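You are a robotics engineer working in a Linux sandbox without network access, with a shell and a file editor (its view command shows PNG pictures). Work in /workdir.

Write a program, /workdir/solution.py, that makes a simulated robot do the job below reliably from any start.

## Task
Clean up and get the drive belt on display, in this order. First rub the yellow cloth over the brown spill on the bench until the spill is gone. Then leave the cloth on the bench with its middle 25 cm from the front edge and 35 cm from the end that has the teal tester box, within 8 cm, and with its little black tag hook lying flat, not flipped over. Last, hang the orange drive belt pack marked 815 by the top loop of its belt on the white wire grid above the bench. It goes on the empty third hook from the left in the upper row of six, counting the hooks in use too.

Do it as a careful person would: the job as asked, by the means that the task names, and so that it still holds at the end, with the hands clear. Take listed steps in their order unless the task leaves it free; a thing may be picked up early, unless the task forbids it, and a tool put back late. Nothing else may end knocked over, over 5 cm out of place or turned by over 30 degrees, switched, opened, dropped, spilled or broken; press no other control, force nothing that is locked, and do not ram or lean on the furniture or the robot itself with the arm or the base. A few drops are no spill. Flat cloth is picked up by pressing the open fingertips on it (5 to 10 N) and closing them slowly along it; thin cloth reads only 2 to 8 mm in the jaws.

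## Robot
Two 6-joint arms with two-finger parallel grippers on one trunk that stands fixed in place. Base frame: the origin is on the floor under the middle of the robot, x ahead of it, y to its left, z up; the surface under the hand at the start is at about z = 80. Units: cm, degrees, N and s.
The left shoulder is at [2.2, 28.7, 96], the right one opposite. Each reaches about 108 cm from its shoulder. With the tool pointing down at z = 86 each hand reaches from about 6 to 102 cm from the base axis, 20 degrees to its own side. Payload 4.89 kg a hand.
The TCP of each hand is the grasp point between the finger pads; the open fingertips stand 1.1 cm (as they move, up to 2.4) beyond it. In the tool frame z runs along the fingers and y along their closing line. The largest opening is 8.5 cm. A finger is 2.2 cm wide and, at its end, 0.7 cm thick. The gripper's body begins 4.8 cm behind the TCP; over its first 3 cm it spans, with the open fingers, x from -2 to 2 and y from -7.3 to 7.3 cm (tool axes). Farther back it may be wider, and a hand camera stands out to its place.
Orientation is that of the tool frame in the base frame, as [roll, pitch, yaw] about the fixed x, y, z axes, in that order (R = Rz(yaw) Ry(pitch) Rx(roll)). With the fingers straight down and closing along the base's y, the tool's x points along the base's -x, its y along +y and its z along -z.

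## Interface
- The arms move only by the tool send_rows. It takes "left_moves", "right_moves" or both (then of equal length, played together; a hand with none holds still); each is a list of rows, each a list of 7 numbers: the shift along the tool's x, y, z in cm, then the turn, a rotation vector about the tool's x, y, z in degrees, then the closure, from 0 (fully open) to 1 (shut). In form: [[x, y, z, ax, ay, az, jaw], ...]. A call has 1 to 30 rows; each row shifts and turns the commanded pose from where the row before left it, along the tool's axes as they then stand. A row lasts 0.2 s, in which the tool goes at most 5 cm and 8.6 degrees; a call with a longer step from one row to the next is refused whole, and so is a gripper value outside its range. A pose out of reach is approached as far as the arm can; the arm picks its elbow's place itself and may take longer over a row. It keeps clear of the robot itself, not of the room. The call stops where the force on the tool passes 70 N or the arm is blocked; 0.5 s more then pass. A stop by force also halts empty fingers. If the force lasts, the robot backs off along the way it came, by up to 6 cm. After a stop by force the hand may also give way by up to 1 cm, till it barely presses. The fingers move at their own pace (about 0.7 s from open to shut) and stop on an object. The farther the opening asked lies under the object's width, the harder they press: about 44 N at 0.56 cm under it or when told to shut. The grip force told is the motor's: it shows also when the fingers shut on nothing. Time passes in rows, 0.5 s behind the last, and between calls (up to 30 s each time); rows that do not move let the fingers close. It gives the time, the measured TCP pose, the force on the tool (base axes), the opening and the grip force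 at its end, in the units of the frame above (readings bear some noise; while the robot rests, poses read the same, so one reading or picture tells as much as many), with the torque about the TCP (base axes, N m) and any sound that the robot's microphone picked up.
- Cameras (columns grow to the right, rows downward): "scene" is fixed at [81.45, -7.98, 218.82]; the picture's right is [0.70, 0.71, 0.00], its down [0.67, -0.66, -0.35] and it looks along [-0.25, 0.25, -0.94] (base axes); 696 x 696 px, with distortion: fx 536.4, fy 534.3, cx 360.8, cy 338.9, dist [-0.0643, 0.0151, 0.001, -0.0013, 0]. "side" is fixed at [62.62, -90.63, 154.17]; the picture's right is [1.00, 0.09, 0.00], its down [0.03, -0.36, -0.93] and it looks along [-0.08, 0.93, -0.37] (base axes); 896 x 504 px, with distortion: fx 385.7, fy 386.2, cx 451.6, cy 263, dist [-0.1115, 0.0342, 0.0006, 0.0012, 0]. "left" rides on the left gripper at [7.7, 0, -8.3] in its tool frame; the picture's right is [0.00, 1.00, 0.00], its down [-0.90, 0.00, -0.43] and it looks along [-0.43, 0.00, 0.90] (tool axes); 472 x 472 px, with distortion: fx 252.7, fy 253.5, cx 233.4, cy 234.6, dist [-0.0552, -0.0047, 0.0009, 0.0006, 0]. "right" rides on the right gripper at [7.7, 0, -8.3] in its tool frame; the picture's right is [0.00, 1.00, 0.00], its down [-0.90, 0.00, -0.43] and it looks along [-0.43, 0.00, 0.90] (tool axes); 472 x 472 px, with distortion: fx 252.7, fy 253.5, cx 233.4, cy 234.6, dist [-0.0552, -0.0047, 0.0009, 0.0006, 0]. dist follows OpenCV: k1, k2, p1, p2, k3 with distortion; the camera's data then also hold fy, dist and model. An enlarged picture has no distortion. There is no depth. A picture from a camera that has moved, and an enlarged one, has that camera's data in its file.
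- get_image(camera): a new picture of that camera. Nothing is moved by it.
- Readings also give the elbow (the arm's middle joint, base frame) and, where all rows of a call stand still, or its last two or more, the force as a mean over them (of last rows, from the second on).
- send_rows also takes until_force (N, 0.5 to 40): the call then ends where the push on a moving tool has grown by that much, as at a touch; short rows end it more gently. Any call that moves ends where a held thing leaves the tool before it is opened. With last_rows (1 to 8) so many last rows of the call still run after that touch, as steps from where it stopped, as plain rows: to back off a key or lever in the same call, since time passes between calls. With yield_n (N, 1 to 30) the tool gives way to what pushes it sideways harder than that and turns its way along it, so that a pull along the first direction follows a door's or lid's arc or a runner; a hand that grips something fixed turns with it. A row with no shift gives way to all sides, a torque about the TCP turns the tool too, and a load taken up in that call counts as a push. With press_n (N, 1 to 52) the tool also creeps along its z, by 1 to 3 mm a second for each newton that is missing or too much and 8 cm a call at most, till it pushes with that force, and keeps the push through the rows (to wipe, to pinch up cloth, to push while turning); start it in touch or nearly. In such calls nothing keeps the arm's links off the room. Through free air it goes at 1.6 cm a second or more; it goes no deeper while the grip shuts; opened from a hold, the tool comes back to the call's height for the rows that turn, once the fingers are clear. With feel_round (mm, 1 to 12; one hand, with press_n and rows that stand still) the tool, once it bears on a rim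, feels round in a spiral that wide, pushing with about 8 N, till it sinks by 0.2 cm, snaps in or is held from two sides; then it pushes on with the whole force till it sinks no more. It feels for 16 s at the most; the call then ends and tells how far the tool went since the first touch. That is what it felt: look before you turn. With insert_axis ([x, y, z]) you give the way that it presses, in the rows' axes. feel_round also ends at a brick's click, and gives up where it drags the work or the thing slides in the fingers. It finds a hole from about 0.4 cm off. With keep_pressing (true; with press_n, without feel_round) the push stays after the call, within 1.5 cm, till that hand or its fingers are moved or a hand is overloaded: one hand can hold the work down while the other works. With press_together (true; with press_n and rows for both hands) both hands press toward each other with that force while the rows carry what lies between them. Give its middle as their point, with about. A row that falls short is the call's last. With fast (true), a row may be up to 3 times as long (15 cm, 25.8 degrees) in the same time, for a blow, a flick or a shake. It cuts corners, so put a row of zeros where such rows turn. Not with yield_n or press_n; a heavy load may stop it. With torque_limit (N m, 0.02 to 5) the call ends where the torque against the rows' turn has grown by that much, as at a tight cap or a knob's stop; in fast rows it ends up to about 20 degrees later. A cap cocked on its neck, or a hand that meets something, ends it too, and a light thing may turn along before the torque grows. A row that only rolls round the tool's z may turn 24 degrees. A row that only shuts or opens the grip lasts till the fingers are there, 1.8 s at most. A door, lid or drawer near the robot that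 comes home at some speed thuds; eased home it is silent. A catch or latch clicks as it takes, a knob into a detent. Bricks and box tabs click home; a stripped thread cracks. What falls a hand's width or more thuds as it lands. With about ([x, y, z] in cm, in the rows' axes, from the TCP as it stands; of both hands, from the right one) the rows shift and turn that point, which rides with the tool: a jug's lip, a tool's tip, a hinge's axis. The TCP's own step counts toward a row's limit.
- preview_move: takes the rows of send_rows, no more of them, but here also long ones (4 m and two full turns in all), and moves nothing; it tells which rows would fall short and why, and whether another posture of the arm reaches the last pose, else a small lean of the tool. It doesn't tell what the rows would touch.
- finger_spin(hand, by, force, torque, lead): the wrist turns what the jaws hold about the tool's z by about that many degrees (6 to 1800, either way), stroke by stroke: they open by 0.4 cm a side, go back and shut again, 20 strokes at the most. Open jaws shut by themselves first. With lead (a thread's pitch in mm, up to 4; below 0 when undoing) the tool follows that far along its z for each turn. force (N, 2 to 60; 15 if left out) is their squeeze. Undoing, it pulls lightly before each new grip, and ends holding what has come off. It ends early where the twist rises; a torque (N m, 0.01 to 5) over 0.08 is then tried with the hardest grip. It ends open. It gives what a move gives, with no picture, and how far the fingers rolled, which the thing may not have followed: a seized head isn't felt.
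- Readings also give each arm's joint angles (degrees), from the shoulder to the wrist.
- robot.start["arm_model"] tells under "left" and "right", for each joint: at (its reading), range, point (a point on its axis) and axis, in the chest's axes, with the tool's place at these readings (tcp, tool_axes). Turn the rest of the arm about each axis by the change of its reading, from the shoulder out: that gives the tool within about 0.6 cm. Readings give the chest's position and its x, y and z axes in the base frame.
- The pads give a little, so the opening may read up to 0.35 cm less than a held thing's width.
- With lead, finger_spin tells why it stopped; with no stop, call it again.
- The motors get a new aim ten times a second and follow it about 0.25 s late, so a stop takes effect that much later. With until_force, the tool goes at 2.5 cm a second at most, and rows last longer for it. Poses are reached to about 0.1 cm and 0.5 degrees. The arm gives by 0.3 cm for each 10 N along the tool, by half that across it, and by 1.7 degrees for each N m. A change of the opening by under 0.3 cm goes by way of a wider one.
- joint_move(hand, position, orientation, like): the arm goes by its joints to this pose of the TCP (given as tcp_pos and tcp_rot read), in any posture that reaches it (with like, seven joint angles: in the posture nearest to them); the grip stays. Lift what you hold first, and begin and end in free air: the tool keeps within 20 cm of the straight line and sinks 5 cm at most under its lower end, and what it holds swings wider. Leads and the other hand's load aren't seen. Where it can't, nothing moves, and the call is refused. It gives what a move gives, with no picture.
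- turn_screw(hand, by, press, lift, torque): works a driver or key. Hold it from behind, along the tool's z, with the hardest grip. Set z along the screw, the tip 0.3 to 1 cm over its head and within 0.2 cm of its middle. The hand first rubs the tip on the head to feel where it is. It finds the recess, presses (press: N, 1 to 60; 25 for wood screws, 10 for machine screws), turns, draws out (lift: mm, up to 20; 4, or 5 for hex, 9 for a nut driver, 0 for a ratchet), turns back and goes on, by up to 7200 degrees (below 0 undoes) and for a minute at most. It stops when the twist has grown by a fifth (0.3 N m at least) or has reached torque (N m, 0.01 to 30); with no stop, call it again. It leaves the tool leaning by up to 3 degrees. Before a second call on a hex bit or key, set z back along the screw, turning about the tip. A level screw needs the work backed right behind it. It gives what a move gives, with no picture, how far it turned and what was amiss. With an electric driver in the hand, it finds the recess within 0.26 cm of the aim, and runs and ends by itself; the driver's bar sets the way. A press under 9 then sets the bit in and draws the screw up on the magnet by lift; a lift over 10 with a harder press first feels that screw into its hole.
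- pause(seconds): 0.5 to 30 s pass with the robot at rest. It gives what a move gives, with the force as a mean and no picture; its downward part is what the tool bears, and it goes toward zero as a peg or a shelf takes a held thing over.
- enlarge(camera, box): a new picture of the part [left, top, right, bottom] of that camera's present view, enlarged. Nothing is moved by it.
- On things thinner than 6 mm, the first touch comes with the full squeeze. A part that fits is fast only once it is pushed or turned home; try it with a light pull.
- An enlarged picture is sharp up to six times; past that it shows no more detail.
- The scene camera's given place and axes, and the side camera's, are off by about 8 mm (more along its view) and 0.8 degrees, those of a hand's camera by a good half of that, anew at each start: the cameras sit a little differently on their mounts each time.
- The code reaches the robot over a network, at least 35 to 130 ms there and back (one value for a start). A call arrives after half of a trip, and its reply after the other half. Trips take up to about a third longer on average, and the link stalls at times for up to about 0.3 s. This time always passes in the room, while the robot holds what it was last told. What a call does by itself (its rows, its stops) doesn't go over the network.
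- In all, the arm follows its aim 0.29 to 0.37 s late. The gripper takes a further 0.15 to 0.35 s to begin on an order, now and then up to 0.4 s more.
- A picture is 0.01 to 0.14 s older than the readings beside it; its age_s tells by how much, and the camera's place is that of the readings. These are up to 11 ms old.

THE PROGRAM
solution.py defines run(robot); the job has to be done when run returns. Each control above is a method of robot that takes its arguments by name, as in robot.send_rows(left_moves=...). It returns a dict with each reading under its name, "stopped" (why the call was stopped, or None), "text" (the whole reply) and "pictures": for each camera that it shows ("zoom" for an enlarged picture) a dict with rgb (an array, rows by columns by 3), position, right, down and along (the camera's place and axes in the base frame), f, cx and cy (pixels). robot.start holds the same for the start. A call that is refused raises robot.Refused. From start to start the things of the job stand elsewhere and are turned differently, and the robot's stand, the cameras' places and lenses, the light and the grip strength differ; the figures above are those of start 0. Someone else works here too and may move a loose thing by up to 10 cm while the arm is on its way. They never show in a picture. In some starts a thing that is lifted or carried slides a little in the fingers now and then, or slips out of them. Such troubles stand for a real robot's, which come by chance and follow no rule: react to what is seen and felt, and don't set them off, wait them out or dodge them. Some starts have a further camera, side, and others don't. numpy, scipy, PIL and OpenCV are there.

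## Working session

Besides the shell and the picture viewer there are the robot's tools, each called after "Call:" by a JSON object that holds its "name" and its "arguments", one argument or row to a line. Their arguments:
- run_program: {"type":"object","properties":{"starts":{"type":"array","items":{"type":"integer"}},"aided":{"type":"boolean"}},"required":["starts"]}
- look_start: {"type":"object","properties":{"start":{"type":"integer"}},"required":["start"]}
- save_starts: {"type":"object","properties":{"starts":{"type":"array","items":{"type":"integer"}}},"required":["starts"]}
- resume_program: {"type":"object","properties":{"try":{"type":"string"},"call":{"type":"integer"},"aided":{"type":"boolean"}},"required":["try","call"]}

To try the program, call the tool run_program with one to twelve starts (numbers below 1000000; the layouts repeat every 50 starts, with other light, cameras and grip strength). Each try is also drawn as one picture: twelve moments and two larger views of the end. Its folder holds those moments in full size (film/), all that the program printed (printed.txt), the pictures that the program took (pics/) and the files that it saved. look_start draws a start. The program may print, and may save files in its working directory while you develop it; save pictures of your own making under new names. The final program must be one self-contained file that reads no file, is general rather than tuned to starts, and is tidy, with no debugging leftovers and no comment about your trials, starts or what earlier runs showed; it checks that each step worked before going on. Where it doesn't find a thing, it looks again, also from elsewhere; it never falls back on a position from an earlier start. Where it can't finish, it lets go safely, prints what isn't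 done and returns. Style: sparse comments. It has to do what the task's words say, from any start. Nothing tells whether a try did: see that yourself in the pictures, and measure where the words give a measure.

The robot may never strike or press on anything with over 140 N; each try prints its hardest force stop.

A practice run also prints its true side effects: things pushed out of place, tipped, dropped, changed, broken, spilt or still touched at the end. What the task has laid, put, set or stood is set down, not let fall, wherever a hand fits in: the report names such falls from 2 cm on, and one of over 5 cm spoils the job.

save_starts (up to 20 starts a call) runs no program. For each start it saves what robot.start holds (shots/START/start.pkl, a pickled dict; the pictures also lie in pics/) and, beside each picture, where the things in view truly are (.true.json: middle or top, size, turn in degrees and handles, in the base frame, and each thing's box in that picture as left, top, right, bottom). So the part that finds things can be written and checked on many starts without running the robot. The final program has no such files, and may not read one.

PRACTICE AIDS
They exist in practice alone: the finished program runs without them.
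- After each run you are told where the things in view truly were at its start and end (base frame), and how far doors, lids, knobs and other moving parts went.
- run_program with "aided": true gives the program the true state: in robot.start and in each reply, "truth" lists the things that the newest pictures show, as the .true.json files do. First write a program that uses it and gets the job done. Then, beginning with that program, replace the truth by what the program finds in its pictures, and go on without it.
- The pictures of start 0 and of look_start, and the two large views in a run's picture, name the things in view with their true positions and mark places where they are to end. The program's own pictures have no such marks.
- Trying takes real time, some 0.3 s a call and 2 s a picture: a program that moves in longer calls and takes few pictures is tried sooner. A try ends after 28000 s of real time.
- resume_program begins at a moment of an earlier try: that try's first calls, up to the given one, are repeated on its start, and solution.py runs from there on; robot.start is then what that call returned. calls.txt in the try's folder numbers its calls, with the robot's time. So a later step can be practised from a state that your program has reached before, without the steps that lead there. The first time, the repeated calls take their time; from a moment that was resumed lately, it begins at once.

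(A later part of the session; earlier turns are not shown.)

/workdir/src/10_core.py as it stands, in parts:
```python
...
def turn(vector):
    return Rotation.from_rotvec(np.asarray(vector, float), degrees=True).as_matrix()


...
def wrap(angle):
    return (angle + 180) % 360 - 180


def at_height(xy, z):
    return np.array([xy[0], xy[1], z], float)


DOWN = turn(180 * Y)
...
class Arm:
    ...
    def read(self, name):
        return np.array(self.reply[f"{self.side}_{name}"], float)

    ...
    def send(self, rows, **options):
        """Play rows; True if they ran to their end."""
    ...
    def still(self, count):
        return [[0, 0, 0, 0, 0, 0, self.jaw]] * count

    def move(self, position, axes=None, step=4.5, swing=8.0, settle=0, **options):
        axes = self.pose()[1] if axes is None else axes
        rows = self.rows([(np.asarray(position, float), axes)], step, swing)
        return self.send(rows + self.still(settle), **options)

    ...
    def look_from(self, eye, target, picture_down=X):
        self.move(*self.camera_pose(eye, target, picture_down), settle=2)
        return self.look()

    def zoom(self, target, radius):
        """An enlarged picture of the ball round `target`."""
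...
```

View /workdir/out/cat.png

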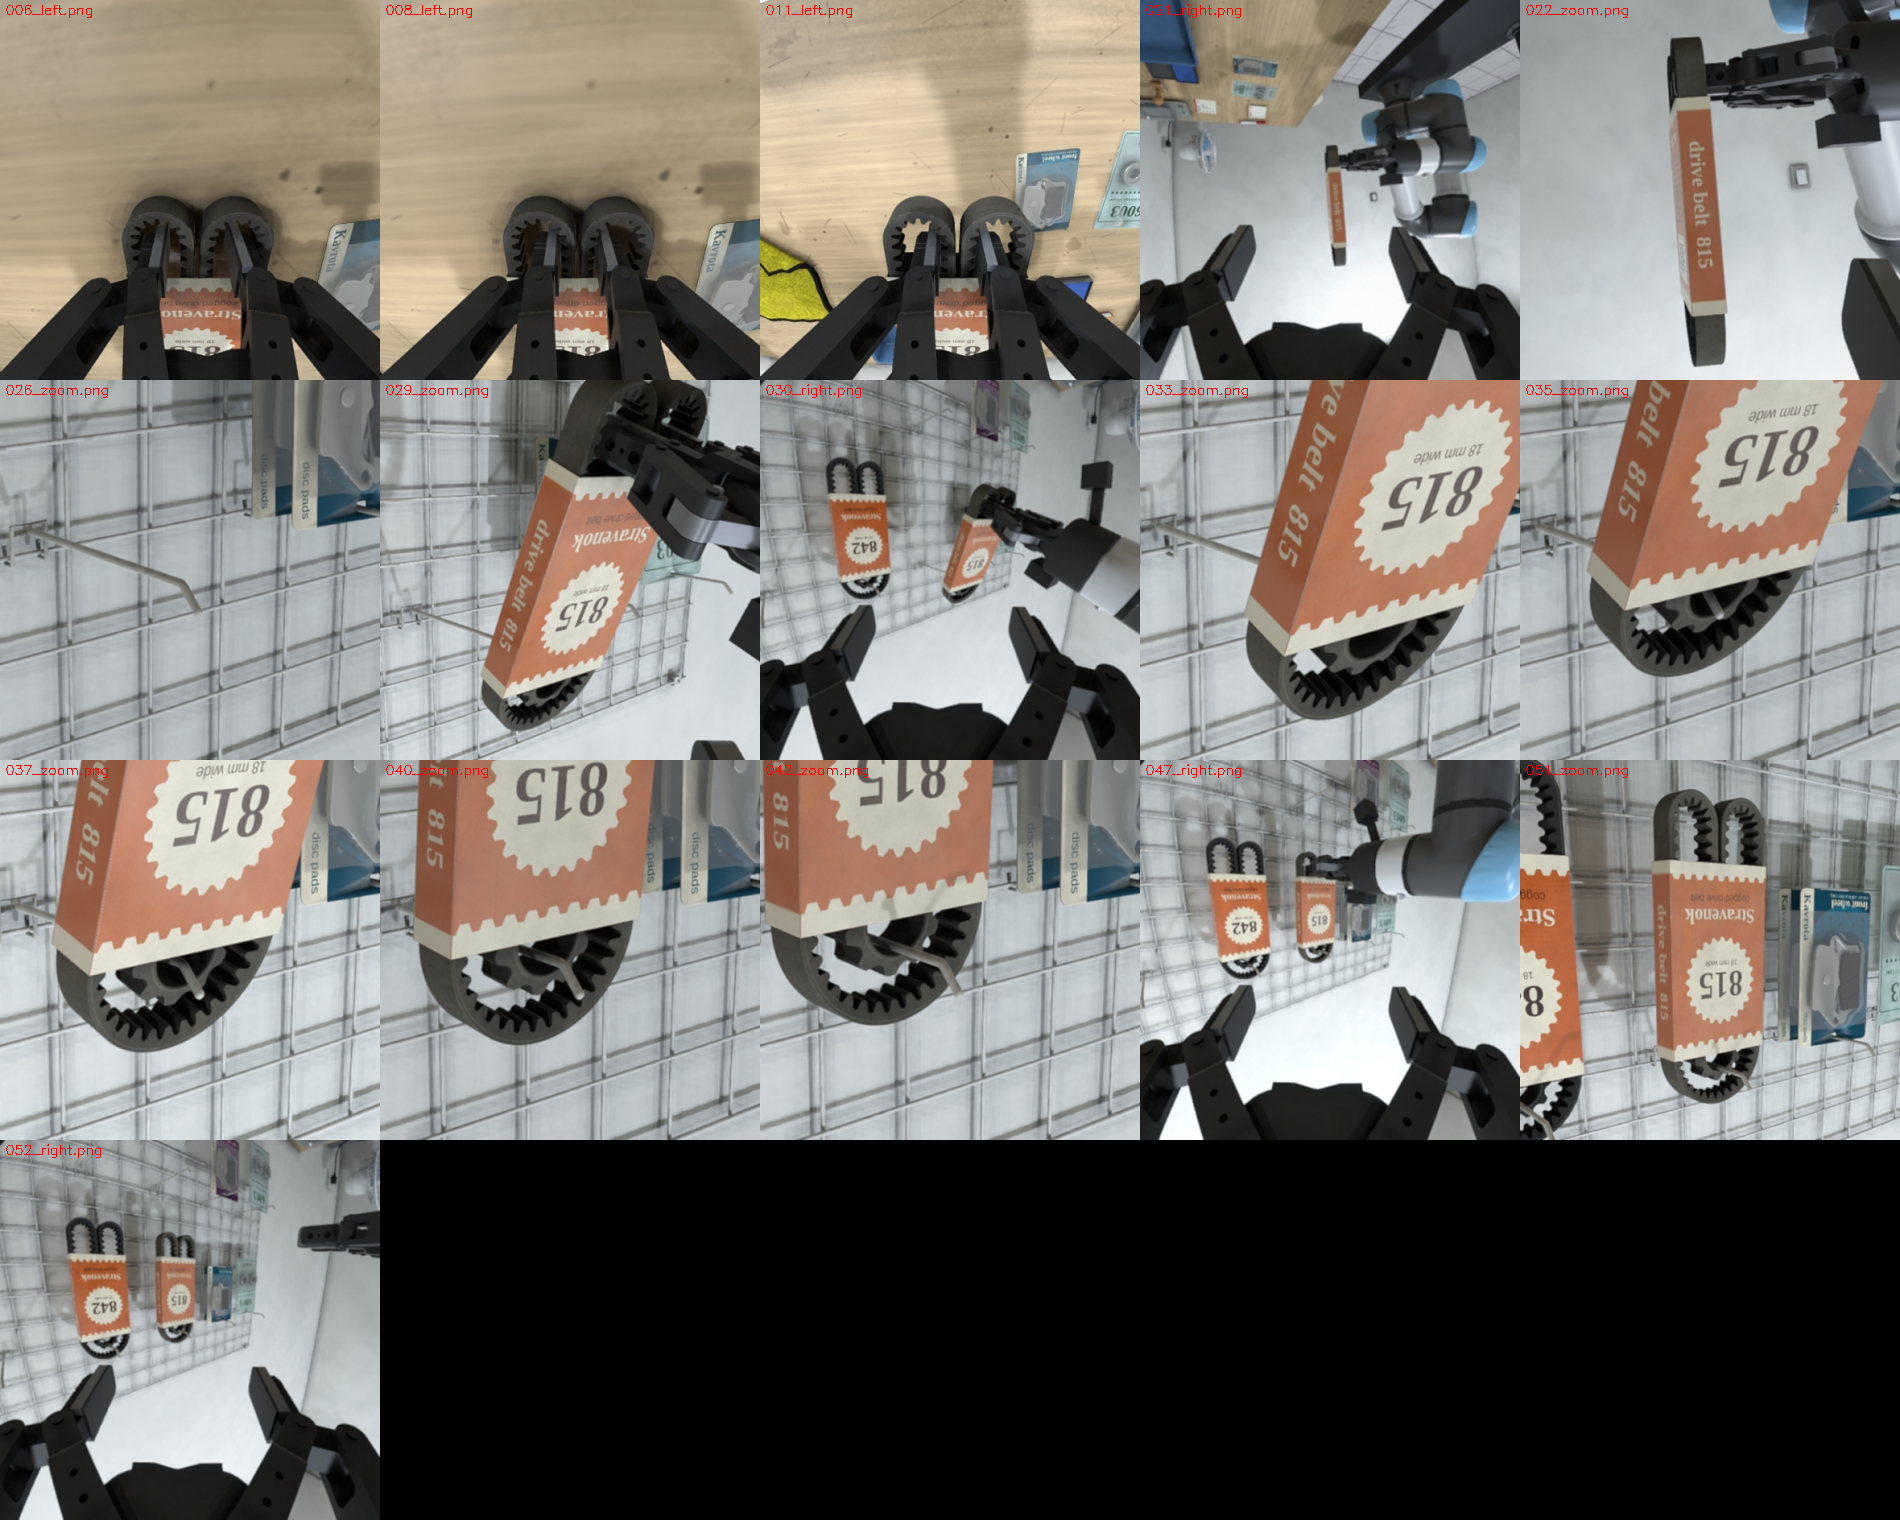

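```bash
cd /workdir; cat > dev/tail_hang.py <<'E'

import pickle, time
def brief(a,t=''):
    r=a.reply;h=a.side
    print(t,r['time'],'F',r[h+'_ft_force'],'M',r[h+'_moment'],'gap',r[h+'_finger_gap'],r[h+'_finger_force'],(r['stopped'] or '')[:90],[l[:200] for l in r['text'].split('\n') if not l.startswith(('left_','right_','chest','time','stopped')) and 'allow a turn' not in l] or '')
def run(robot):
    T={t['name']:t for t in robot.start['truth']}
    L,R=Arm(robot,'left'),Arm(robot,'right')
    def tr(cam='left'):
        t=[t for t in robot.get_image(camera=cam)['truth'] if '815' in t['name']]
        p,A=L.pose()
        print('   in hand',t and (np.round(A.T@(t[0]['centre']-p),2),t[0]['centre'],t[0]['yaw'],t[0].get('tilt')))
        return t[0]
    P=T['815 drive belt pack']
    L.move(at_height(P['centre'],95),DOWN); P=tr()
    c=np.array(P['centre']); yaw=wrap(P['yaw']+90); up=turn(yaw*Z)@X
    g=c-8.35*up
    L.jaw=0.58
    L.move(g+[0,0,15],turn(yaw/2*Z)@DOWN)
    j=L.read('joint angles')[0]; yaw=np.clip(yaw,-173-j,173-j); A=turn(yaw*Z)@DOWN
    L.move(at_height(g,86),A,settle=2); L.move(at_height(g,86),A,settle=2); print(tr()['centre']-c)
    L.move(at_height(g,82.6),A,step=0.5,until_force=5,settle=1); brief(L,'down')
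    g=g+0.6*up
    L.move(at_height(g,82.6),A,step=0.3,until_force=5,settle=1); brief(L,'seat')
    L.jaw=1; L.send(L.still(3)); brief(L,'shut'); 
    L.move(at_height(g,97),A,step=2.5); brief(L,'lift'); tr()
    L.move([48,22,100],turn(yaw/2*Z)@DOWN);L.move([48,22,100],DOWN); brief(L,'round')
    L.move([52,22,120],turn(-90*Y)@DOWN); brief(L,'up'); tr()
    bend=np.array(T['third upper bench hook']['top'])+[-4.95,0,-0.18]
    if abs(c[0]-63.7)<0.05 and abs(c[1]-24.3)<0.05:
        L.move([50,5,120],turn(-30*Z)@turn(-90*Y)@DOWN); brief(L,'up'); 
        R.look_from(np.array([72,-20,128.]),[51,5,128],Z); R.zoom(np.array([51,5,128.]),13)
        R.move([50,-30,125],turn(-60*Y)@DOWN)
    hole=np.array([-(7.85+7.83),0,1.5])
    def pose(x,z,th):
        A=turn((th-90)*Y)@DOWN
        return bend+[x,0,z]-A@hole,A
    for k in range(2): L.move(*pose(-4.5,2.3,25),settle=2)
    brief(L,'before'); tr()
    for w in [(-2,1.4,25),(0,0.24,25),(0.5,0.08,15),(1.3,0,0),(4.5,0,0)]:
        L.move(*pose(*w),step=0.4,swing=2,until_force=5); brief(L,str(w))
    tr()
    L.move(*pose(4.5,-1.2,0),step=0.15,until_force=3); brief(L,'lower')
    L.jaw=0.58; L.send(L.still(4))
    p,A=L.pose(); L.move(p-12*X,A,step=1); brief(L,'back'); tr()
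E
cat src/10_core.py dev/tail_hang.py > solution.py
```

```text
(no output)
```

Call:
{"name": "run_program", "arguments": {
  "starts": [1,2,3,4,5,6,7,9],
  "aided": true
}}

```text
start 1: the program ran to its end; ended at 60 s after 33 calls; force stops 0; side effects: none; picture: runs/012_start1/film.png
truly, at the start (base frame, cm): microfibre cloth middle [74.0, -11.0, 80.5]; bench top top [70.0, 15.0, 80.0], turned -180.0 degrees; 815 drive belt pack middle [63.7, 24.3, 81.1], turned 62.0 degrees; third upper bench hook top [103.0, 22.5, 143.0], turned -90.0 degrees
truly, at the end (base frame, cm): microfibre cloth middle [74.0, -11.0, 80.5]; bench top top [70.0, 15.0, 80.0], turned -180.0 degrees; 815 drive belt pack middle [103.3, 22.5, 134.5], turned -89.0 degrees; third upper bench hook top [103.0, 22.5, 143.0], turned -90.0 degrees; 842 drive belt pack middle [103.0, 7.5, 134.1], turned -90.0 degrees; front brake pad pack middle [101.9, 37.7, 136.3], turned -88.0 degrees; front brake pad pack middle [105.0, 37.7, 136.3], turned -92.0 degrees; rear brake pad pack middle [101.9, 37.7, 106.3], turned -87.0 degrees; bearing pack middle [103.7, 52.4, 134.9], turned -89.0 degrees; 790 drive belt pack middle [102.5, -7.5, 104.8], turned -90.0 degrees; bearing pack middle [101.7, 52.4, 104.9], turned -92.0 degrees
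   in hand (array([-0.1 ,  0.16, 14.06]), [63.7, 24.3, 81.1], 62.0, 0)
   in hand (array([-8.39,  0.04,  5.01]), [63.7, 24.3, 81.1], 62.0, 0)
[0. 0. 0.]
down 12.0 F [0.0, -0.3, -0.7] M [0.0, 0.02, 0.03] gap 3.51 0.0  
seat 13.4 F [0.5, 0.1, -1.0] M [0.0, 0.0, 0.03] gap 3.56 0.5  
shut 15.3 F [0.2, -0.3, 0.2] M [0.02, 0.0, -0.02] gap 2.11 25.3  
lift 17.3 F [1.3, 1.1, -1.3] M [-0.06, -0.12, 0.0] gap 2.11 24.8  
   in hand (array([-7.8 , -0.08,  1.7 ]), [63.7, 24.5, 95.3], 61.0, 1)
round 22.9 F [0.3, -0.1, -1.3] M [0.0, 0.13, 0.0] gap 2.11 24.9  
up 26.1 F [0.0, 0.8, -0.8] M [0.01, 0.01, 0.01] gap 2.11 25.0  
   in hand (array([-7.88,  0.02,  2.15]), [54.1, 22.1, 127.8], -90.0, 86)
up 27.8 F [0.9, -0.7, -2.3] M [0.02, -0.01, -0.01] gap 2.11 24.9  
before 40.5 F [-0.1, -0.1, -1.7] M [0.01, 0.08, 0.01] gap 2.11 24.5  
   in hand (array([-7.81, -0.02,  1.75]), [90.5, 22.5, 137.9], -90.0, 65)
(-2, 1.4, 25) 42.8 F [0.1, 0.1, -2.1] M [0.0, 0.05, 0.01] gap 2.11 24.8  
(0, 0.24, 25) 45.0 F [-0.2, -0.2, -1.2] M [0.01, 0.06, 0.03] gap 2.11 24.4  
(0.5, 0.08, 15) 47.3 F [-0.1, -0.2, -1.2] M [0.01, 0.0, -0.02] gap 2.11 25.3  
(1.3, 0, 0) 50.7 F [0.2, 0.2, -1.0] M [0.01, 0.03, 0.0] gap 2.11 24.7  
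(4.5, 0, 0) 53.3 F [0.5, -0.8, -1.8] M [0.0, 0.03, 0.0] gap 2.11 24.8  
   in hand (array([-7.77, -0.02,  1.87]), [103.0, 22.5, 134.8], -90.0, 88)
lower 55.0 F [0.2, 0.1, 0.0] M [0.03, -0.03, -0.04] gap 2.11 25.2 stopped in row 5 (left hand): the force on the tool changed by as much as was asked; the c 
back 60.4 F [1.1, -0.2, -0.8] M [-0.04, 0.01, -0.05] gap 3.6 0.1  
   in hand (array([-7.89,  0.02, 14.21]), [103.3, 22.5, 134.5], -89.0, 90)

start 2: the program ran to its end; ended at 51 s after 28 calls; force stops 0; side effects: none; picture: runs/012_start2/film.png
truly, at the start (base frame, cm): microfibre cloth middle [69.0, -11.0, 80.5]; bench top top [65.0, 15.0, 80.0], turned -180.0 degrees; 815 drive belt pack middle [59.9, 28.0, 81.1], turned -1.0 degrees; third upper bench hook top [98.0, 22.5, 143.0], turned -90.0 degrees
truly, at the end (base frame, cm): microfibre cloth middle [69.0, -11.0, 80.5]; bench top top [65.0, 15.0, 80.0], turned -180.0 degrees; 815 drive belt pack middle [56.2, 25.2, 81.1], turned 0.0 degrees; third upper bench hook top [98.0, 22.5, 143.0], turned -90.0 degrees; 842 drive belt pack middle [98.0, 7.5, 134.1], turned -90.0 degrees; front brake pad pack middle [96.9, 37.7, 136.3], turned -88.0 degrees; front brake pad pack middle [100.0, 37.7, 136.3], turned -92.0 degrees; rear brake pad pack middle [96.9, 37.7, 106.3], turned -87.0 degrees; bearing pack middle [98.7, 52.4, 134.9], turned -89.0 degrees; 790 drive belt pack middle [97.5, -7.5, 104.8], turned -90.0 degrees; bearing pack middle [96.7, 52.4, 104.9], turned -92.0 degrees
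truly, parts that move: plugs drawer slides from 0 (shut) to 330 (open) mm: 0 at the start, 0 to 0 on the way, 0 at the end
   in hand (array([-0.13, -0.2 , 14.  ]), [59.9, 28.0, 81.1], -1.0, 0)
   in hand (array([-5.58,  4.29,  4.9 ]), [55.5, 25.4, 81.1], -3.0, 0)
[-4.4 -2.6  0. ]
down 10.0 F [0.3, -0.2, 1.4] M [0.06, 0.0, 0.0] gap 3.61 0.0 stopped in row 5 (left hand): the force on the tool changed by as much as was asked; the c 
seat 11.3 F [0.5, 0.7, 1.5] M [-0.03, -0.02, 0.0] gap 3.61 0.0 stopped in row 3 (left hand): the force on the tool changed by as much as was asked; the c 
shut 17.4 F [-0.2, -0.7, 3.1] M [-0.03, 0.0, 0.01] gap 0.01 10.6  
lift 18.5 F [-0.1, -0.3, 0.3] M [-0.01, 0.0, -0.02] gap 0.01 15.9 stopped in row 3 (left hand): the held thing left the tool; the commanded pose is now the  
   in hand (array([-5.26,  3.61,  4.63]), [56.2, 25.2, 81.1], 0.0, 0)
round 22.6 F [-0.1, 0.4, 0.2] M [0.01, -0.01, -0.01] gap 0.01 16.4  
up 25.8 F [0.3, 0.7, 0.6] M [0.0, -0.03, -0.03] gap 0.01 15.9  
   in hand (array([38.83,  3.13,  4.15]), [56.2, 25.2, 81.1], 0.0, 0)
before 29.9 F [0.0, -1.0, 0.6] M [0.0, 0.04, -0.02] gap 0.01 16.0  
   in hand (array([56.05,  2.64, -0.89]), [56.2, 25.2, 81.1], 0.0, 0)
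(-2, 1.4, 25) 32.2 F [0.0, -0.2, 0.1] M [-0.01, -0.01, 0.02] gap 0.01 16.2  
(0, 0.24, 25) 34.2 F [-0.6, 0.5, -1.0] M [0.0, -0.02, -0.01] gap 0.01 16.3  
(0.5, 0.08, 15) 36.7 F [0.0, -0.2, -0.4] M [-0.03, -0.01, 0.01] gap 0.01 16.0  
(1.3, 0, 0) 40.1 F [-0.8, 0.2, -0.4] M [-0.01, -0.01, 0.0] gap 0.01 16.6  
(4.5, 0, 0) 42.9 F [-0.4, 0.2, -0.1] M [-0.01, -0.02, 0.0] gap 0.01 16.5  
   in hand (array([ 46.11,   2.85, -39.78]), [56.2, 25.2, 81.1], 0.0, 0)
lower 45.7 F [-0.2, 0.1, 0.1] M [-0.01, 0.0, 0.0] gap 0.01 16.2  
back 50.8 F [-0.5, -0.3, 0.1] M [0.01, -0.01, -0.02] gap 3.61 0.1  
   in hand (array([ 44.79,   2.38, -27.88]), [56.2, 25.2, 81.1], 0.0, 0)

start 3: the program ran to its end; ended at 48 s after 28 calls; force stops 0; side effects: none; picture: runs/012_start3/film.png
truly, at the start (base frame, cm): microfibre cloth middle [64.0, -16.0, 80.5]; bench top top [60.0, 10.0, 80.0], turned -180.0 degrees; 815 drive belt pack middle [59.3, 21.1, 81.1], turned -176.0 degrees; third upper bench hook top [93.0, 17.5, 143.0], turned -90.0 degrees; front brake pad pack middle [91.9, 32.7, 136.3], turned -88.0 degrees; rear brake pad pack middle [91.9, 32.7, 106.3], turned -87.0 degrees; hand grip pack middle [94.0, -27.5, 133.7], turned -90.0 degrees; front brake pad pack middle [48.8, 40.7, 80.5], turned -87.0 degrees
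truly, at the end (base frame, cm): microfibre cloth middle [64.0, -16.0, 80.5]; bench top top [60.0, 10.0, 80.0], turned -180.0 degrees; 815 drive belt pack middle [53.0, 18.2, 81.1], turned -172.0 degrees; third upper bench hook top [93.0, 17.5, 143.0], turned -90.0 degrees; 842 drive belt pack middle [93.0, 2.5, 134.1], turned -90.0 degrees; front brake pad pack middle [91.9, 32.7, 136.3], turned -88.0 degrees; front brake pad pack middle [95.0, 32.7, 136.3], turned -92.0 degrees; rear brake pad pack middle [91.9, 32.7, 106.3], turned -87.0 degrees; bearing pack middle [93.7, 47.4, 134.9], turned -89.0 degrees; 790 drive belt pack middle [92.5, -12.5, 104.8], turned -90.0 degrees; bearing pack middle [91.7, 47.4, 104.9], turned -92.0 degrees; hand grip pack middle [94.0, -27.5, 133.7], turned -90.0 degrees
truly, parts that move: plugs drawer slides from 0 (shut) to 330 (open) mm: 0 at the start, 0 to 0 on the way, 0 at the end; brakes drawer slides from 0 (shut) to 330 (open) mm: 0 at the start, 0 to 0 on the way, 0 at the end
   in hand (array([-0.3 , -0.11, 13.89]), [59.3, 21.1, 81.1], -176.0, 0)
   in hand (array([-10.71,  -6.52,   4.88]), [53.0, 18.3, 81.1], -173.0, 0)
[-6.3 -2.8  0. ]
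down 10.6 F [-0.1, 0.5, 0.3] M [0.05, -0.01, 0.03] gap 3.62 0.1  
seat 12.2 F [0.0, 0.3, 0.4] M [-0.02, 0.04, 0.02] gap 3.62 0.1  
shut 13.9 F [0.6, -0.8, -0.7] M [0.02, -0.04, 0.02] gap 0.04 35.7  
lift 15.8 F [0.0, 0.1, 0.3] M [-0.03, 0.02, 0.01] gap 0.04 34.9  
   in hand (array([-10.21,  -6.29,  15.95]), [53.0, 18.2, 81.1], -172.0, 0)
round 19.9 F [-0.9, 0.1, 0.1] M [0.0, 0.0, 0.0] gap 0.04 35.3  
up 23.1 F [0.5, 0.0, -0.5] M [-0.02, 0.0, -0.03] gap 0.04 34.7  
   in hand (array([38.98, -3.55,  1.36]), [53.0, 18.2, 81.1], -172.0, 0)
before 26.9 F [0.2, 0.5, 1.1] M [-0.02, 0.02, 0.0] gap 0.04 35.8  
   in hand (array([55.32,  0.63,  0.79]), [53.0, 18.2, 81.1], -172.0, 0)
(-2, 1.4, 25) 29.2 F [0.8, -0.2, -0.5] M [-0.01, -0.02, -0.02] gap 0.04 35.0  
(0, 0.24, 25) 31.2 F [0.0, 0.6, 0.4] M [0.0, -0.01, 0.03] gap 0.04 35.3  
(0.5, 0.08, 15) 33.9 F [0.4, 0.9, -1.4] M [0.0, -0.03, -0.02] gap 0.04 35.5  
(1.3, 0, 0) 37.3 F [0.0, 0.1, 0.0] M [0.02, -0.02, -0.04] gap 0.04 35.5  
(4.5, 0, 0) 39.6 F [0.3, -0.9, -0.4] M [0.0, -0.01, 0.02] gap 0.04 35.7  
   in hand (array([ 46.26,   0.77, -37.92]), [53.0, 18.2, 81.1], -172.0, 0)
lower 42.3 F [0.4, -0.6, -0.1] M [-0.06, 0.02, 0.01] gap 0.04 34.9  
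back 47.6 F [-0.4, 0.2, -0.7] M [0.04, 0.0, -0.01] gap 3.62 0.1  
   in hand (array([ 44.76,   0.7 , -26.31]), [53.0, 18.2, 81.1], -172.0, 0)

start 4: the program ran to its end; ended at 43 s after 28 calls; force stops 0; side effects: none; picture: runs/012_start4/film.png
truly, at the start (base frame, cm): microfibre cloth middle [69.0, -11.0, 80.5]; bench top top [65.0, 15.0, 80.0], turned -180.0 degrees; 815 drive belt pack middle [57.1, 21.4, 81.1], turned -101.0 degrees; third upper bench hook top [98.0, 22.5, 143.0], turned -90.0 degrees
truly, at the end (base frame, cm): microfibre cloth middle [69.0, -11.0, 80.5]; bench top top [65.0, 15.0, 80.0], turned -180.0 degrees; 815 drive belt pack middle [97.9, 22.5, 134.5], turned -90.0 degrees; third upper bench hook top [98.0, 22.5, 143.0], turned -90.0 degrees; 842 drive belt pack middle [98.0, 7.5, 134.1], turned -90.0 degrees; front brake pad pack middle [96.9, 37.7, 136.3], turned -88.0 degrees; front brake pad pack middle [100.0, 37.7, 136.3], turned -92.0 degrees; rear brake pad pack middle [96.9, 37.7, 106.3], turned -87.0 degrees; bearing pack middle [98.7, 52.4, 134.9], turned -89.0 degrees; 790 drive belt pack middle [97.5, -7.5, 104.8], turned -90.0 degrees; bearing pack middle [96.7, 52.4, 104.9], turned -92.0 degrees
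truly, parts that move: plugs drawer slides from 0 (shut) to 330 (open) mm: 0 at the start, 0 to 0 on the way, 0 at the end; brakes drawer slides from 0 (shut) to 330 (open) mm: 0 at the start, 0 to 0 on the way, 0 at the end
   in hand (array([ 0.05, -0.09, 13.79]), [57.1, 21.4, 81.1], -101.0, 0)
   in hand (array([-8.39,  0.04,  5.01]), [57.1, 21.4, 81.1], -101.0, 0)
[0. 0. 0.]
down 9.4 F [-1.1, 0.8, -0.4] M [0.0, -0.01, 0.01] gap 3.53 0.0  
seat 10.7 F [0.3, 0.8, -0.1] M [0.04, 0.01, 0.0] gap 3.53 0.0  
shut 12.6 F [-0.6, -0.1, -0.6] M [-0.02, -0.02, 0.0] gap 2.1 26.1  
lift 14.5 F [-1.0, 0.5, -2.1] M [0.02, 0.14, 0.03] gap 2.1 25.7  
   in hand (array([-7.86, -0.01,  1.55]), [57.3, 21.4, 95.5], -101.0, 1)
round 16.4 F [-0.6, -0.2, -1.9] M [-0.01, 0.1, -0.01] gap 2.1 26.6  
up 19.4 F [0.6, 0.0, -0.8] M [-0.02, 0.04, 0.0] gap 2.1 27.1  
   in hand (array([-7.83, -0.04,  1.72]), [53.6, 21.6, 127.7], -91.0, 89)
before 23.3 F [0.7, -1.0, -0.6] M [0.04, 0.07, 0.02] gap 2.1 26.9  
   in hand (array([-7.87, -0.04,  1.65]), [85.4, 22.5, 137.9], -90.0, 64)
(-2, 1.4, 25) 25.5 F [0.0, 0.3, -2.3] M [0.02, 0.06, -0.02] gap 2.1 27.2  
(0, 0.24, 25) 27.4 F [-0.2, -0.1, -2.3] M [0.01, 0.05, -0.01] gap 2.1 26.6  
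(0.5, 0.08, 15) 29.8 F [-0.9, 0.0, -1.7] M [0.0, 0.07, 0.02] gap 2.1 26.7  
(1.3, 0, 0) 33.1 F [0.4, -0.2, -1.5] M [0.02, 0.03, -0.03] gap 2.1 26.7  
(4.5, 0, 0) 35.6 F [0.9, 0.7, -1.9] M [-0.01, 0.07, 0.0] gap 2.1 27.3  
   in hand (array([-7.87,  0.01,  1.65]), [97.6, 22.5, 135.0], -91.0, 89)
lower 37.6 F [-0.1, 0.9, -0.4] M [-0.02, -0.03, -0.01] gap 2.1 27.5 stopped in row 7 (left hand): the force on the tool changed by as much as was asked; the c 
back 42.6 F [0.0, 0.2, -0.3] M [0.0, 0.01, -0.03] gap 3.63 0.1  
   in hand (array([-7.95, -0.08, 13.78]), [97.9, 22.5, 134.5], -90.0, 90)

start 5: the program ran to its end; ended at 45 s after 28 calls; force stops 0; side effects: none; picture: runs/012_start5/film.png
truly, at the start (base frame, cm): microfibre cloth middle [69.0, -11.0, 80.5]; bench top top [65.0, 15.0, 80.0], turned -180.0 degrees; 815 drive belt pack middle [57.1, 22.0, 81.1], turned -123.0 degrees; third upper bench hook top [98.0, 22.5, 143.0], turned -90.0 degrees
truly, at the end (base frame, cm): microfibre cloth middle [69.0, -11.0, 80.5]; bench top top [65.0, 15.0, 80.0], turned -180.0 degrees; 815 drive belt pack middle [97.7, 22.5, 134.5], turned -90.0 degrees; third upper bench hook top [98.0, 22.5, 143.0], turned -90.0 degrees; 842 drive belt pack middle [98.0, 7.5, 134.1], turned -90.0 degrees; front brake pad pack middle [96.9, 37.7, 136.3], turned -88.0 degrees; front brake pad pack middle [100.0, 37.7, 136.3], turned -92.0 degrees; rear brake pad pack middle [96.9, 37.7, 106.3], turned -87.0 degrees; bearing pack middle [98.7, 52.4, 134.9], turned -89.0 degrees; 790 drive belt pack middle [97.5, -7.5, 104.8], turned -90.0 degrees; bearing pack middle [96.7, 52.4, 104.9], turned -92.0 degrees
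truly, parts that move: plugs drawer slides from 0 (shut) to 330 (open) mm: 0 at the start, 0 to 0 on the way, 0 at the end; brakes drawer slides from 0 (shut) to 330 (open) mm: 0 at the start, 0 to 0 on the way, 0 at the end
   in hand (array([-0.04, -0.19, 14.09]), [57.1, 22.0, 81.1], -123.0, 0)
   in hand (array([-8.32, -0.03,  4.92]), [57.1, 22.0, 81.1], -123.0, 0)
[0. 0. 0.]
down 9.9 F [-0.4, -0.1, 0.4] M [0.01, -0.01, -0.03] gap 3.59 0.0  
seat 11.2 F [-0.5, 0.6, 0.5] M [-0.01, 0.0, 0.0] gap 3.59 0.0  
shut 13.2 F [0.0, -0.1, -0.4] M [0.04, -0.05, -0.04] gap 2.05 22.6  
lift 15.2 F [0.2, 0.3, -1.4] M [0.06, 0.09, -0.03] gap 2.05 23.1  
   in hand (array([-7.87,  0.05,  1.55]), [57.2, 22.0, 95.4], -123.0, 1)
round 18.0 F [-0.1, -0.3, -1.2] M [-0.02, 0.07, 0.05] gap 2.05 23.3  
up 21.1 F [0.1, -0.2, -1.0] M [-0.03, 0.04, 0.03] gap 2.05 22.6  
   in hand (array([-7.82,  0.04,  2.11]), [54.0, 22.1, 128.0], -90.0, 86)
before 25.1 F [-0.7, 0.3, -1.0] M [0.0, 0.1, -0.02] gap 2.05 23.1  
   in hand (array([-7.79,  0.03,  1.69]), [85.4, 22.6, 137.9], -90.0, 65)
(-2, 1.4, 25) 27.4 F [-0.5, 0.0, -1.5] M [0.0, 0.09, -0.01] gap 2.05 22.8  
(0, 0.24, 25) 29.4 F [-0.2, 0.2, -1.5] M [0.01, 0.08, -0.02] gap 2.05 22.7  
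(0.5, 0.08, 15) 31.9 F [0.0, -0.2, -1.4] M [0.03, 0.07, -0.02] gap 2.05 22.9  
(1.3, 0, 0) 35.3 F [-0.5, 0.8, -1.1] M [-0.05, -0.03, -0.03] gap 2.05 22.7  
(4.5, 0, 0) 37.6 F [0.8, 0.3, -1.7] M [0.01, 0.04, -0.02] gap 2.05 22.3  
   in hand (array([-7.76, -0.01,  1.62]), [97.6, 22.4, 135.0], -90.0, 90)
lower 39.7 F [-0.2, 0.5, 0.4] M [0.0, -0.02, 0.02] gap 2.05 22.9 stopped in row 7 (left hand): the force on the tool changed by as much as was asked; the c 
back 45.3 F [0.0, -0.3, -0.7] M [0.02, 0.02, 0.02] gap 3.64 0.1  
   in hand (array([-7.98,  0.12, 13.61]), [97.7, 22.5, 134.5], -90.0, 90)

start 6: the program ran to its end; ended at 51 s after 28 calls; force stops 0; side effects: none; picture: runs/012_start6/film.png
truly, at the start (base frame, cm): microfibre cloth middle [69.0, -16.0, 80.5]; bench top top [65.0, 10.0, 80.0], turned -180.0 degrees; 815 drive belt pack middle [54.8, 21.9, 81.1], turned 105.0 degrees; third upper bench hook top [98.0, 17.5, 143.0], turned -90.0 degrees; front brake pad pack middle [53.6, 40.7, 80.5], turned -87.0 degrees
truly, at the end (base frame, cm): microfibre cloth middle [69.0, -16.0, 80.5]; bench top top [65.0, 10.0, 80.0], turned -180.0 degrees; 815 drive belt pack middle [97.9, 17.5, 134.5], turned -90.0 degrees; third upper bench hook top [98.0, 17.5, 143.0], turned -90.0 degrees; 842 drive belt pack middle [98.0, 2.5, 134.1], turned -90.0 degrees; front brake pad pack middle [96.9, 32.7, 136.3], turned -88.0 degrees; front brake pad pack middle [100.0, 32.7, 136.3], turned -92.0 degrees; rear brake pad pack middle [96.9, 32.7, 106.3], turned -87.0 degrees; bearing pack middle [98.7, 47.4, 134.9], turned -89.0 degrees; 790 drive belt pack middle [97.5, -12.5, 104.8], turned -90.0 degrees; bearing pack middle [96.7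, 47.4, 104.9], turned -92.0 degrees
   in hand (array([ 0.08, -0.29, 13.67]), [54.8, 21.9, 81.1], 105.0, 0)
   in hand (array([-8.34,  0.05,  4.92]), [54.8, 21.9, 81.1], 105.0, 0)
[0. 0. 0.]
down 12.5 F [0.1, 0.4, 0.3] M [-0.01, 0.03, 0.01] gap 3.62 0.0  
seat 13.9 F [0.5, 0.8, 0.2] M [0.0, 0.0, -0.01] gap 3.62 0.0  
shut 15.6 F [0.5, 0.2, 0.7] M [0.0, -0.01, -0.02] gap 2.08 27.5  
lift 17.6 F [0.0, 0.0, -2.2] M [0.05, -0.1, 0.01] gap 2.08 28.1  
   in hand (array([-7.81,  0.05,  1.56]), [54.7, 22.0, 95.2], 106.0, 1)
round 23.7 F [-0.6, 0.0, -2.7] M [0.01, 0.13, -0.03] gap 2.08 28.0  
up 26.8 F [-0.6, -0.5, -1.3] M [0.0, 0.05, 0.03] gap 2.08 28.0  
   in hand (array([-7.79,  0.11,  1.64]), [53.8, 22.1, 127.8], -90.0, 90)
before 30.9 F [-0.1, -0.6, -1.1] M [0.01, 0.08, 0.03] gap 2.08 27.9  
   in hand (array([-7.83,  0.11,  1.6 ]), [85.4, 17.7, 138.0], -90.0, 65)
(-2, 1.4, 25) 33.1 F [-0.3, 0.1, -2.3] M [0.01, 0.08, 0.01] gap 2.08 28.0  
(0, 0.24, 25) 35.1 F [0.5, 0.2, -1.3] M [0.02, 0.06, 0.03] gap 2.08 28.2  
(0.5, 0.08, 15) 37.6 F [-0.6, 0.6, -1.9] M [-0.03, 0.05, -0.02] gap 2.08 27.8  
(1.3, 0, 0) 41.0 F [-0.6, -0.6, -0.3] M [-0.01, 0.01, 0.01] gap 2.08 28.1  
(4.5, 0, 0) 43.4 F [0.2, -0.8, -1.0] M [-0.01, 0.03, 0.02] gap 2.08 27.6  
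   in hand (array([-7.82,  0.07,  1.61]), [97.8, 17.6, 134.9], -90.0, 90)
lower 45.3 F [-0.2, -0.1, -0.1] M [0.04, -0.1, -0.01] gap 2.08 27.7 stopped in row 6 (left hand): the force on the tool changed by as much as was asked; the c 
back 50.5 F [0.0, -0.1, -0.1] M [0.01, 0.01, -0.02] gap 3.6 0.0  
   in hand (array([-7.880e+00,  1.000e-02,  1.387e+01]), [97.9, 17.5, 134.5], -90.0, 90)

start 7: the program ran to its end; ended at 47 s after 28 calls; force stops 0; side effects: none; picture: runs/012_start7/film.png
truly, at the start (base frame, cm): microfibre cloth middle [64.0, -11.0, 80.5]; bench top top [60.0, 15.0, 80.0], turned -180.0 degrees; 815 drive belt pack middle [51.3, 24.9, 81.1], turned 20.0 degrees; third upper bench hook top [93.0, 22.5, 143.0], turned -90.0 degrees; front brake pad pack middle [91.9, 37.7, 136.3], turned -88.0 degrees; hand grip pack middle [94.0, -22.5, 133.7], turned -90.0 degrees; indicator bulb middle [60.0, -47.6, 83.2], turned -180.0 degrees; rear brake pad pack middle [91.9, 37.7, 106.3], turned -87.0 degrees
truly, at the end (base frame, cm): microfibre cloth middle [64.0, -11.0, 80.5]; bench top top [60.0, 15.0, 80.0], turned -180.0 degrees; 815 drive belt pack middle [92.7, 22.5, 134.5], turned -90.0 degrees; third upper bench hook top [93.0, 22.5, 143.0], turned -90.0 degrees; 842 drive belt pack middle [93.0, 7.5, 134.1], turned -90.0 degrees; front brake pad pack middle [91.9, 37.7, 136.3], turned -88.0 degrees; front brake pad pack middle [95.0, 37.7, 136.3], turned -92.0 degrees; rear brake pad pack middle [91.9, 37.7, 106.3], turned -87.0 degrees; bearing pack middle [93.7, 52.4, 134.9], turned -89.0 degrees; 790 drive belt pack middle [92.5, -7.5, 104.8], turned -90.0 degrees; bearing pack middle [91.7, 52.4,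 104.9], turned -92.0 degrees; hand grip pack middle [94.0, -22.5, 133.7], turned -90.0 degrees; indicator bulb middle [60.0, -47.6, 83.2], turned -180.0 degrees
   in hand (array([-1.500e-01,  1.000e-02,  1.397e+01]), [51.3, 24.9, 81.1], 20.0, 0)
   in hand (array([-8.35, -0.01,  4.84]), [51.3, 24.9, 81.1], 20.0, 0)
[0. 0. 0.]
down 10.8 F [0.5, 0.1, 0.1] M [0.0, -0.01, 0.0] gap 3.61 0.0  
seat 12.1 F [0.8, -1.0, -0.3] M [0.01, -0.01, 0.01] gap 3.61 0.1  
shut 13.9 F [0.4, 0.4, -0.1] M [0.02, 0.03, -0.02] gap 2.08 37.9  
lift 15.8 F [0.1, 1.2, -2.0] M [-0.07, -0.08, -0.04] gap 2.08 37.8  
   in hand (array([-7.84,  0.11,  1.41]), [51.2, 25.0, 95.5], 20.0, 1)
round 20.2 F [-0.3, -0.4, -1.1] M [-0.02, 0.1, 0.01] gap 2.08 38.0  
up 23.6 F [0.7, -0.8, -2.0] M [0.01, 0.02, -0.02] gap 2.08 37.5  
   in hand (array([-7.87,  0.13,  1.5 ]), [53.5, 22.3, 127.9], -90.0, 90)
before 27.5 F [0.1, -0.9, -1.4] M [-0.02, 0.07, 0.0] gap 2.08 37.8  
   in hand (array([-7.84,  0.09,  1.54]), [80.3, 22.5, 138.0], -89.0, 64)
(-2, 1.4, 25) 29.7 F [0.0, 0.0, -1.0] M [-0.01, 0.09, -0.01] gap 2.08 37.7  
(0, 0.24, 25) 31.7 F [-0.5, -0.9, -0.9] M [0.0, 0.08, 0.02] gap 2.08 37.3  
(0.5, 0.08, 15) 34.2 F [0.0, -0.4, -1.3] M [-0.03, 0.07, 0.0] gap 2.08 38.0  
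(1.3, 0, 0) 37.6 F [-0.1, 0.2, -1.8] M [0.0, 0.04, 0.02] gap 2.08 37.2  
(4.5, 0, 0) 40.1 F [-0.1, -0.5, -1.6] M [0.0, 0.0, -0.01] gap 2.08 37.4  
   in hand (array([-7.82,  0.1 ,  1.53]), [92.6, 22.6, 135.0], -90.0, 90)
lower 42.1 F [0.5, 0.3, 0.1] M [-0.01, -0.01, 0.02] gap 2.08 38.4 stopped in row 7 (left hand): the force on the tool changed by as much as was asked; the c 
back 47.2 F [0.0, 0.6, -0.3] M [-0.01, -0.05, -0.01] gap 3.6 0.0  
   in hand (array([-7.870e+00, -1.000e-02,  1.362e+01]), [92.7, 22.5, 134.5], -90.0, 90)

start 9: the program ran to its end; ended at 43 s after 28 calls; force stops 0; side effects: none; picture: runs/012_start9/film.png
truly, at the start (base frame, cm): microfibre cloth middle [69.0, -11.0, 80.5]; bench top top [65.0, 15.0, 80.0], turned -180.0 degrees; 815 drive belt pack middle [54.2, 25.9, 81.1], turned -130.0 degrees; third upper bench hook top [98.0, 22.5, 143.0], turned -90.0 degrees
truly, at the end (base frame, cm): microfibre cloth middle [69.0, -11.0, 80.5]; bench top top [65.0, 15.0, 80.0], turned -180.0 degrees; 815 drive belt pack middle [97.6, 22.5, 134.5], turned -90.0 degrees; third upper bench hook top [98.0, 22.5, 143.0], turned -90.0 degrees; 842 drive belt pack middle [98.0, 7.5, 134.1], turned -90.0 degrees; front brake pad pack middle [96.9, 37.7, 136.3], turned -88.0 degrees; front brake pad pack middle [100.0, 37.7, 136.3], turned -92.0 degrees; rear brake pad pack middle [96.9, 37.7, 106.3], turned -87.0 degrees; bearing pack middle [98.7, 52.4, 134.9], turned -89.0 degrees; 790 drive belt pack middle [97.5, -7.5, 104.8], turned -90.0 degrees; bearing pack middle [96.7, 52.4, 104.9], turned -92.0 degrees
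truly, parts that move: plugs drawer slides from 0 (shut) to 330 (open) mm: 0 at the start, 0 to 0 on the way, 0 at the end; brakes drawer slides from 0 (shut) to 330 (open) mm: 0 at the start, 0 to 0 on the way, 0 at the end
   in hand (array([-0.16, -0.06, 13.81]), [54.2, 25.9, 81.1], -130.0, 0)
   in hand (array([-8.36, -0.09,  4.84]), [54.2, 25.9, 81.1], -130.0, 0)
[0. 0. 0.]
down 9.3 F [0.3, -0.1, -0.7] M [-0.01, -0.02, -0.02] gap 3.6 0.1  
seat 10.8 F [-0.3, 0.0, 0.6] M [0.01, 0.04, -0.01] gap 3.6 0.0  
shut 12.5 F [-0.3, 0.5, 0.3] M [-0.04, -0.02, 0.03] gap 2.06 41.4  
lift 14.3 F [-0.6, -0.1, -2.2] M [0.11, 0.11, 0.0] gap 2.06 42.1  
   in hand (array([-7.82,  0.  ,  1.53]), [54.3, 25.8, 95.3], -130.0, 0)
round 16.9 F [-0.9, 0.6, -0.4] M [0.02, 0.15, 0.03] gap 2.06 41.7  
up 20.0 F [0.5, -0.8, -1.3] M [-0.01, -0.03, -0.02] gap 2.06 41.4  
   in hand (array([-7.78, -0.07,  1.57]), [53.4, 21.9, 127.9], -90.0, 90)
before 23.8 F [0.6, 0.6, -1.7] M [0.02, 0.09, -0.01] gap 2.06 41.4  
   in hand (array([-7.81, -0.05,  1.5 ]), [85.3, 22.5, 138.0], -90.0, 65)
(-2, 1.4, 25) 25.9 F [-0.4, 0.0, -2.3] M [0.04, 0.07, 0.01] gap 2.06 41.8  
(0, 0.24, 25) 27.8 F [0.7, 0.3, -1.5] M [0.0, 0.06, 0.0] gap 2.06 42.2  
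(0.5, 0.08, 15) 30.3 F [-0.1, -0.6, -1.0] M [-0.02, 0.03, -0.01] gap 2.06 41.5  
(1.3, 0, 0) 33.6 F [0.3, -1.5, -1.7] M [0.0, 0.04, 0.0] gap 2.06 41.9  
(4.5, 0, 0) 35.8 F [1.5, 0.9, -1.0] M [0.0, 0.0, 0.0] gap 2.06 41.9  
   in hand (array([-7.81, -0.1 ,  1.54]), [97.6, 22.5, 134.9], -90.0, 90)
lower 37.6 F [0.3, -1.1, 0.8] M [0.03, 0.01, 0.02] gap 2.06 42.1 stopped in row 6 (left hand): the force on the tool changed by as much as was asked; the c 
back 42.5 F [0.0, 0.0, -1.1] M [0.0, 0.03, 0.02] gap 3.6 0.2  
   in hand (array([-7.880e+00,  1.000e-02,  1.354e+01]), [97.6, 22.5, 134.5], -90.0, 90)
```

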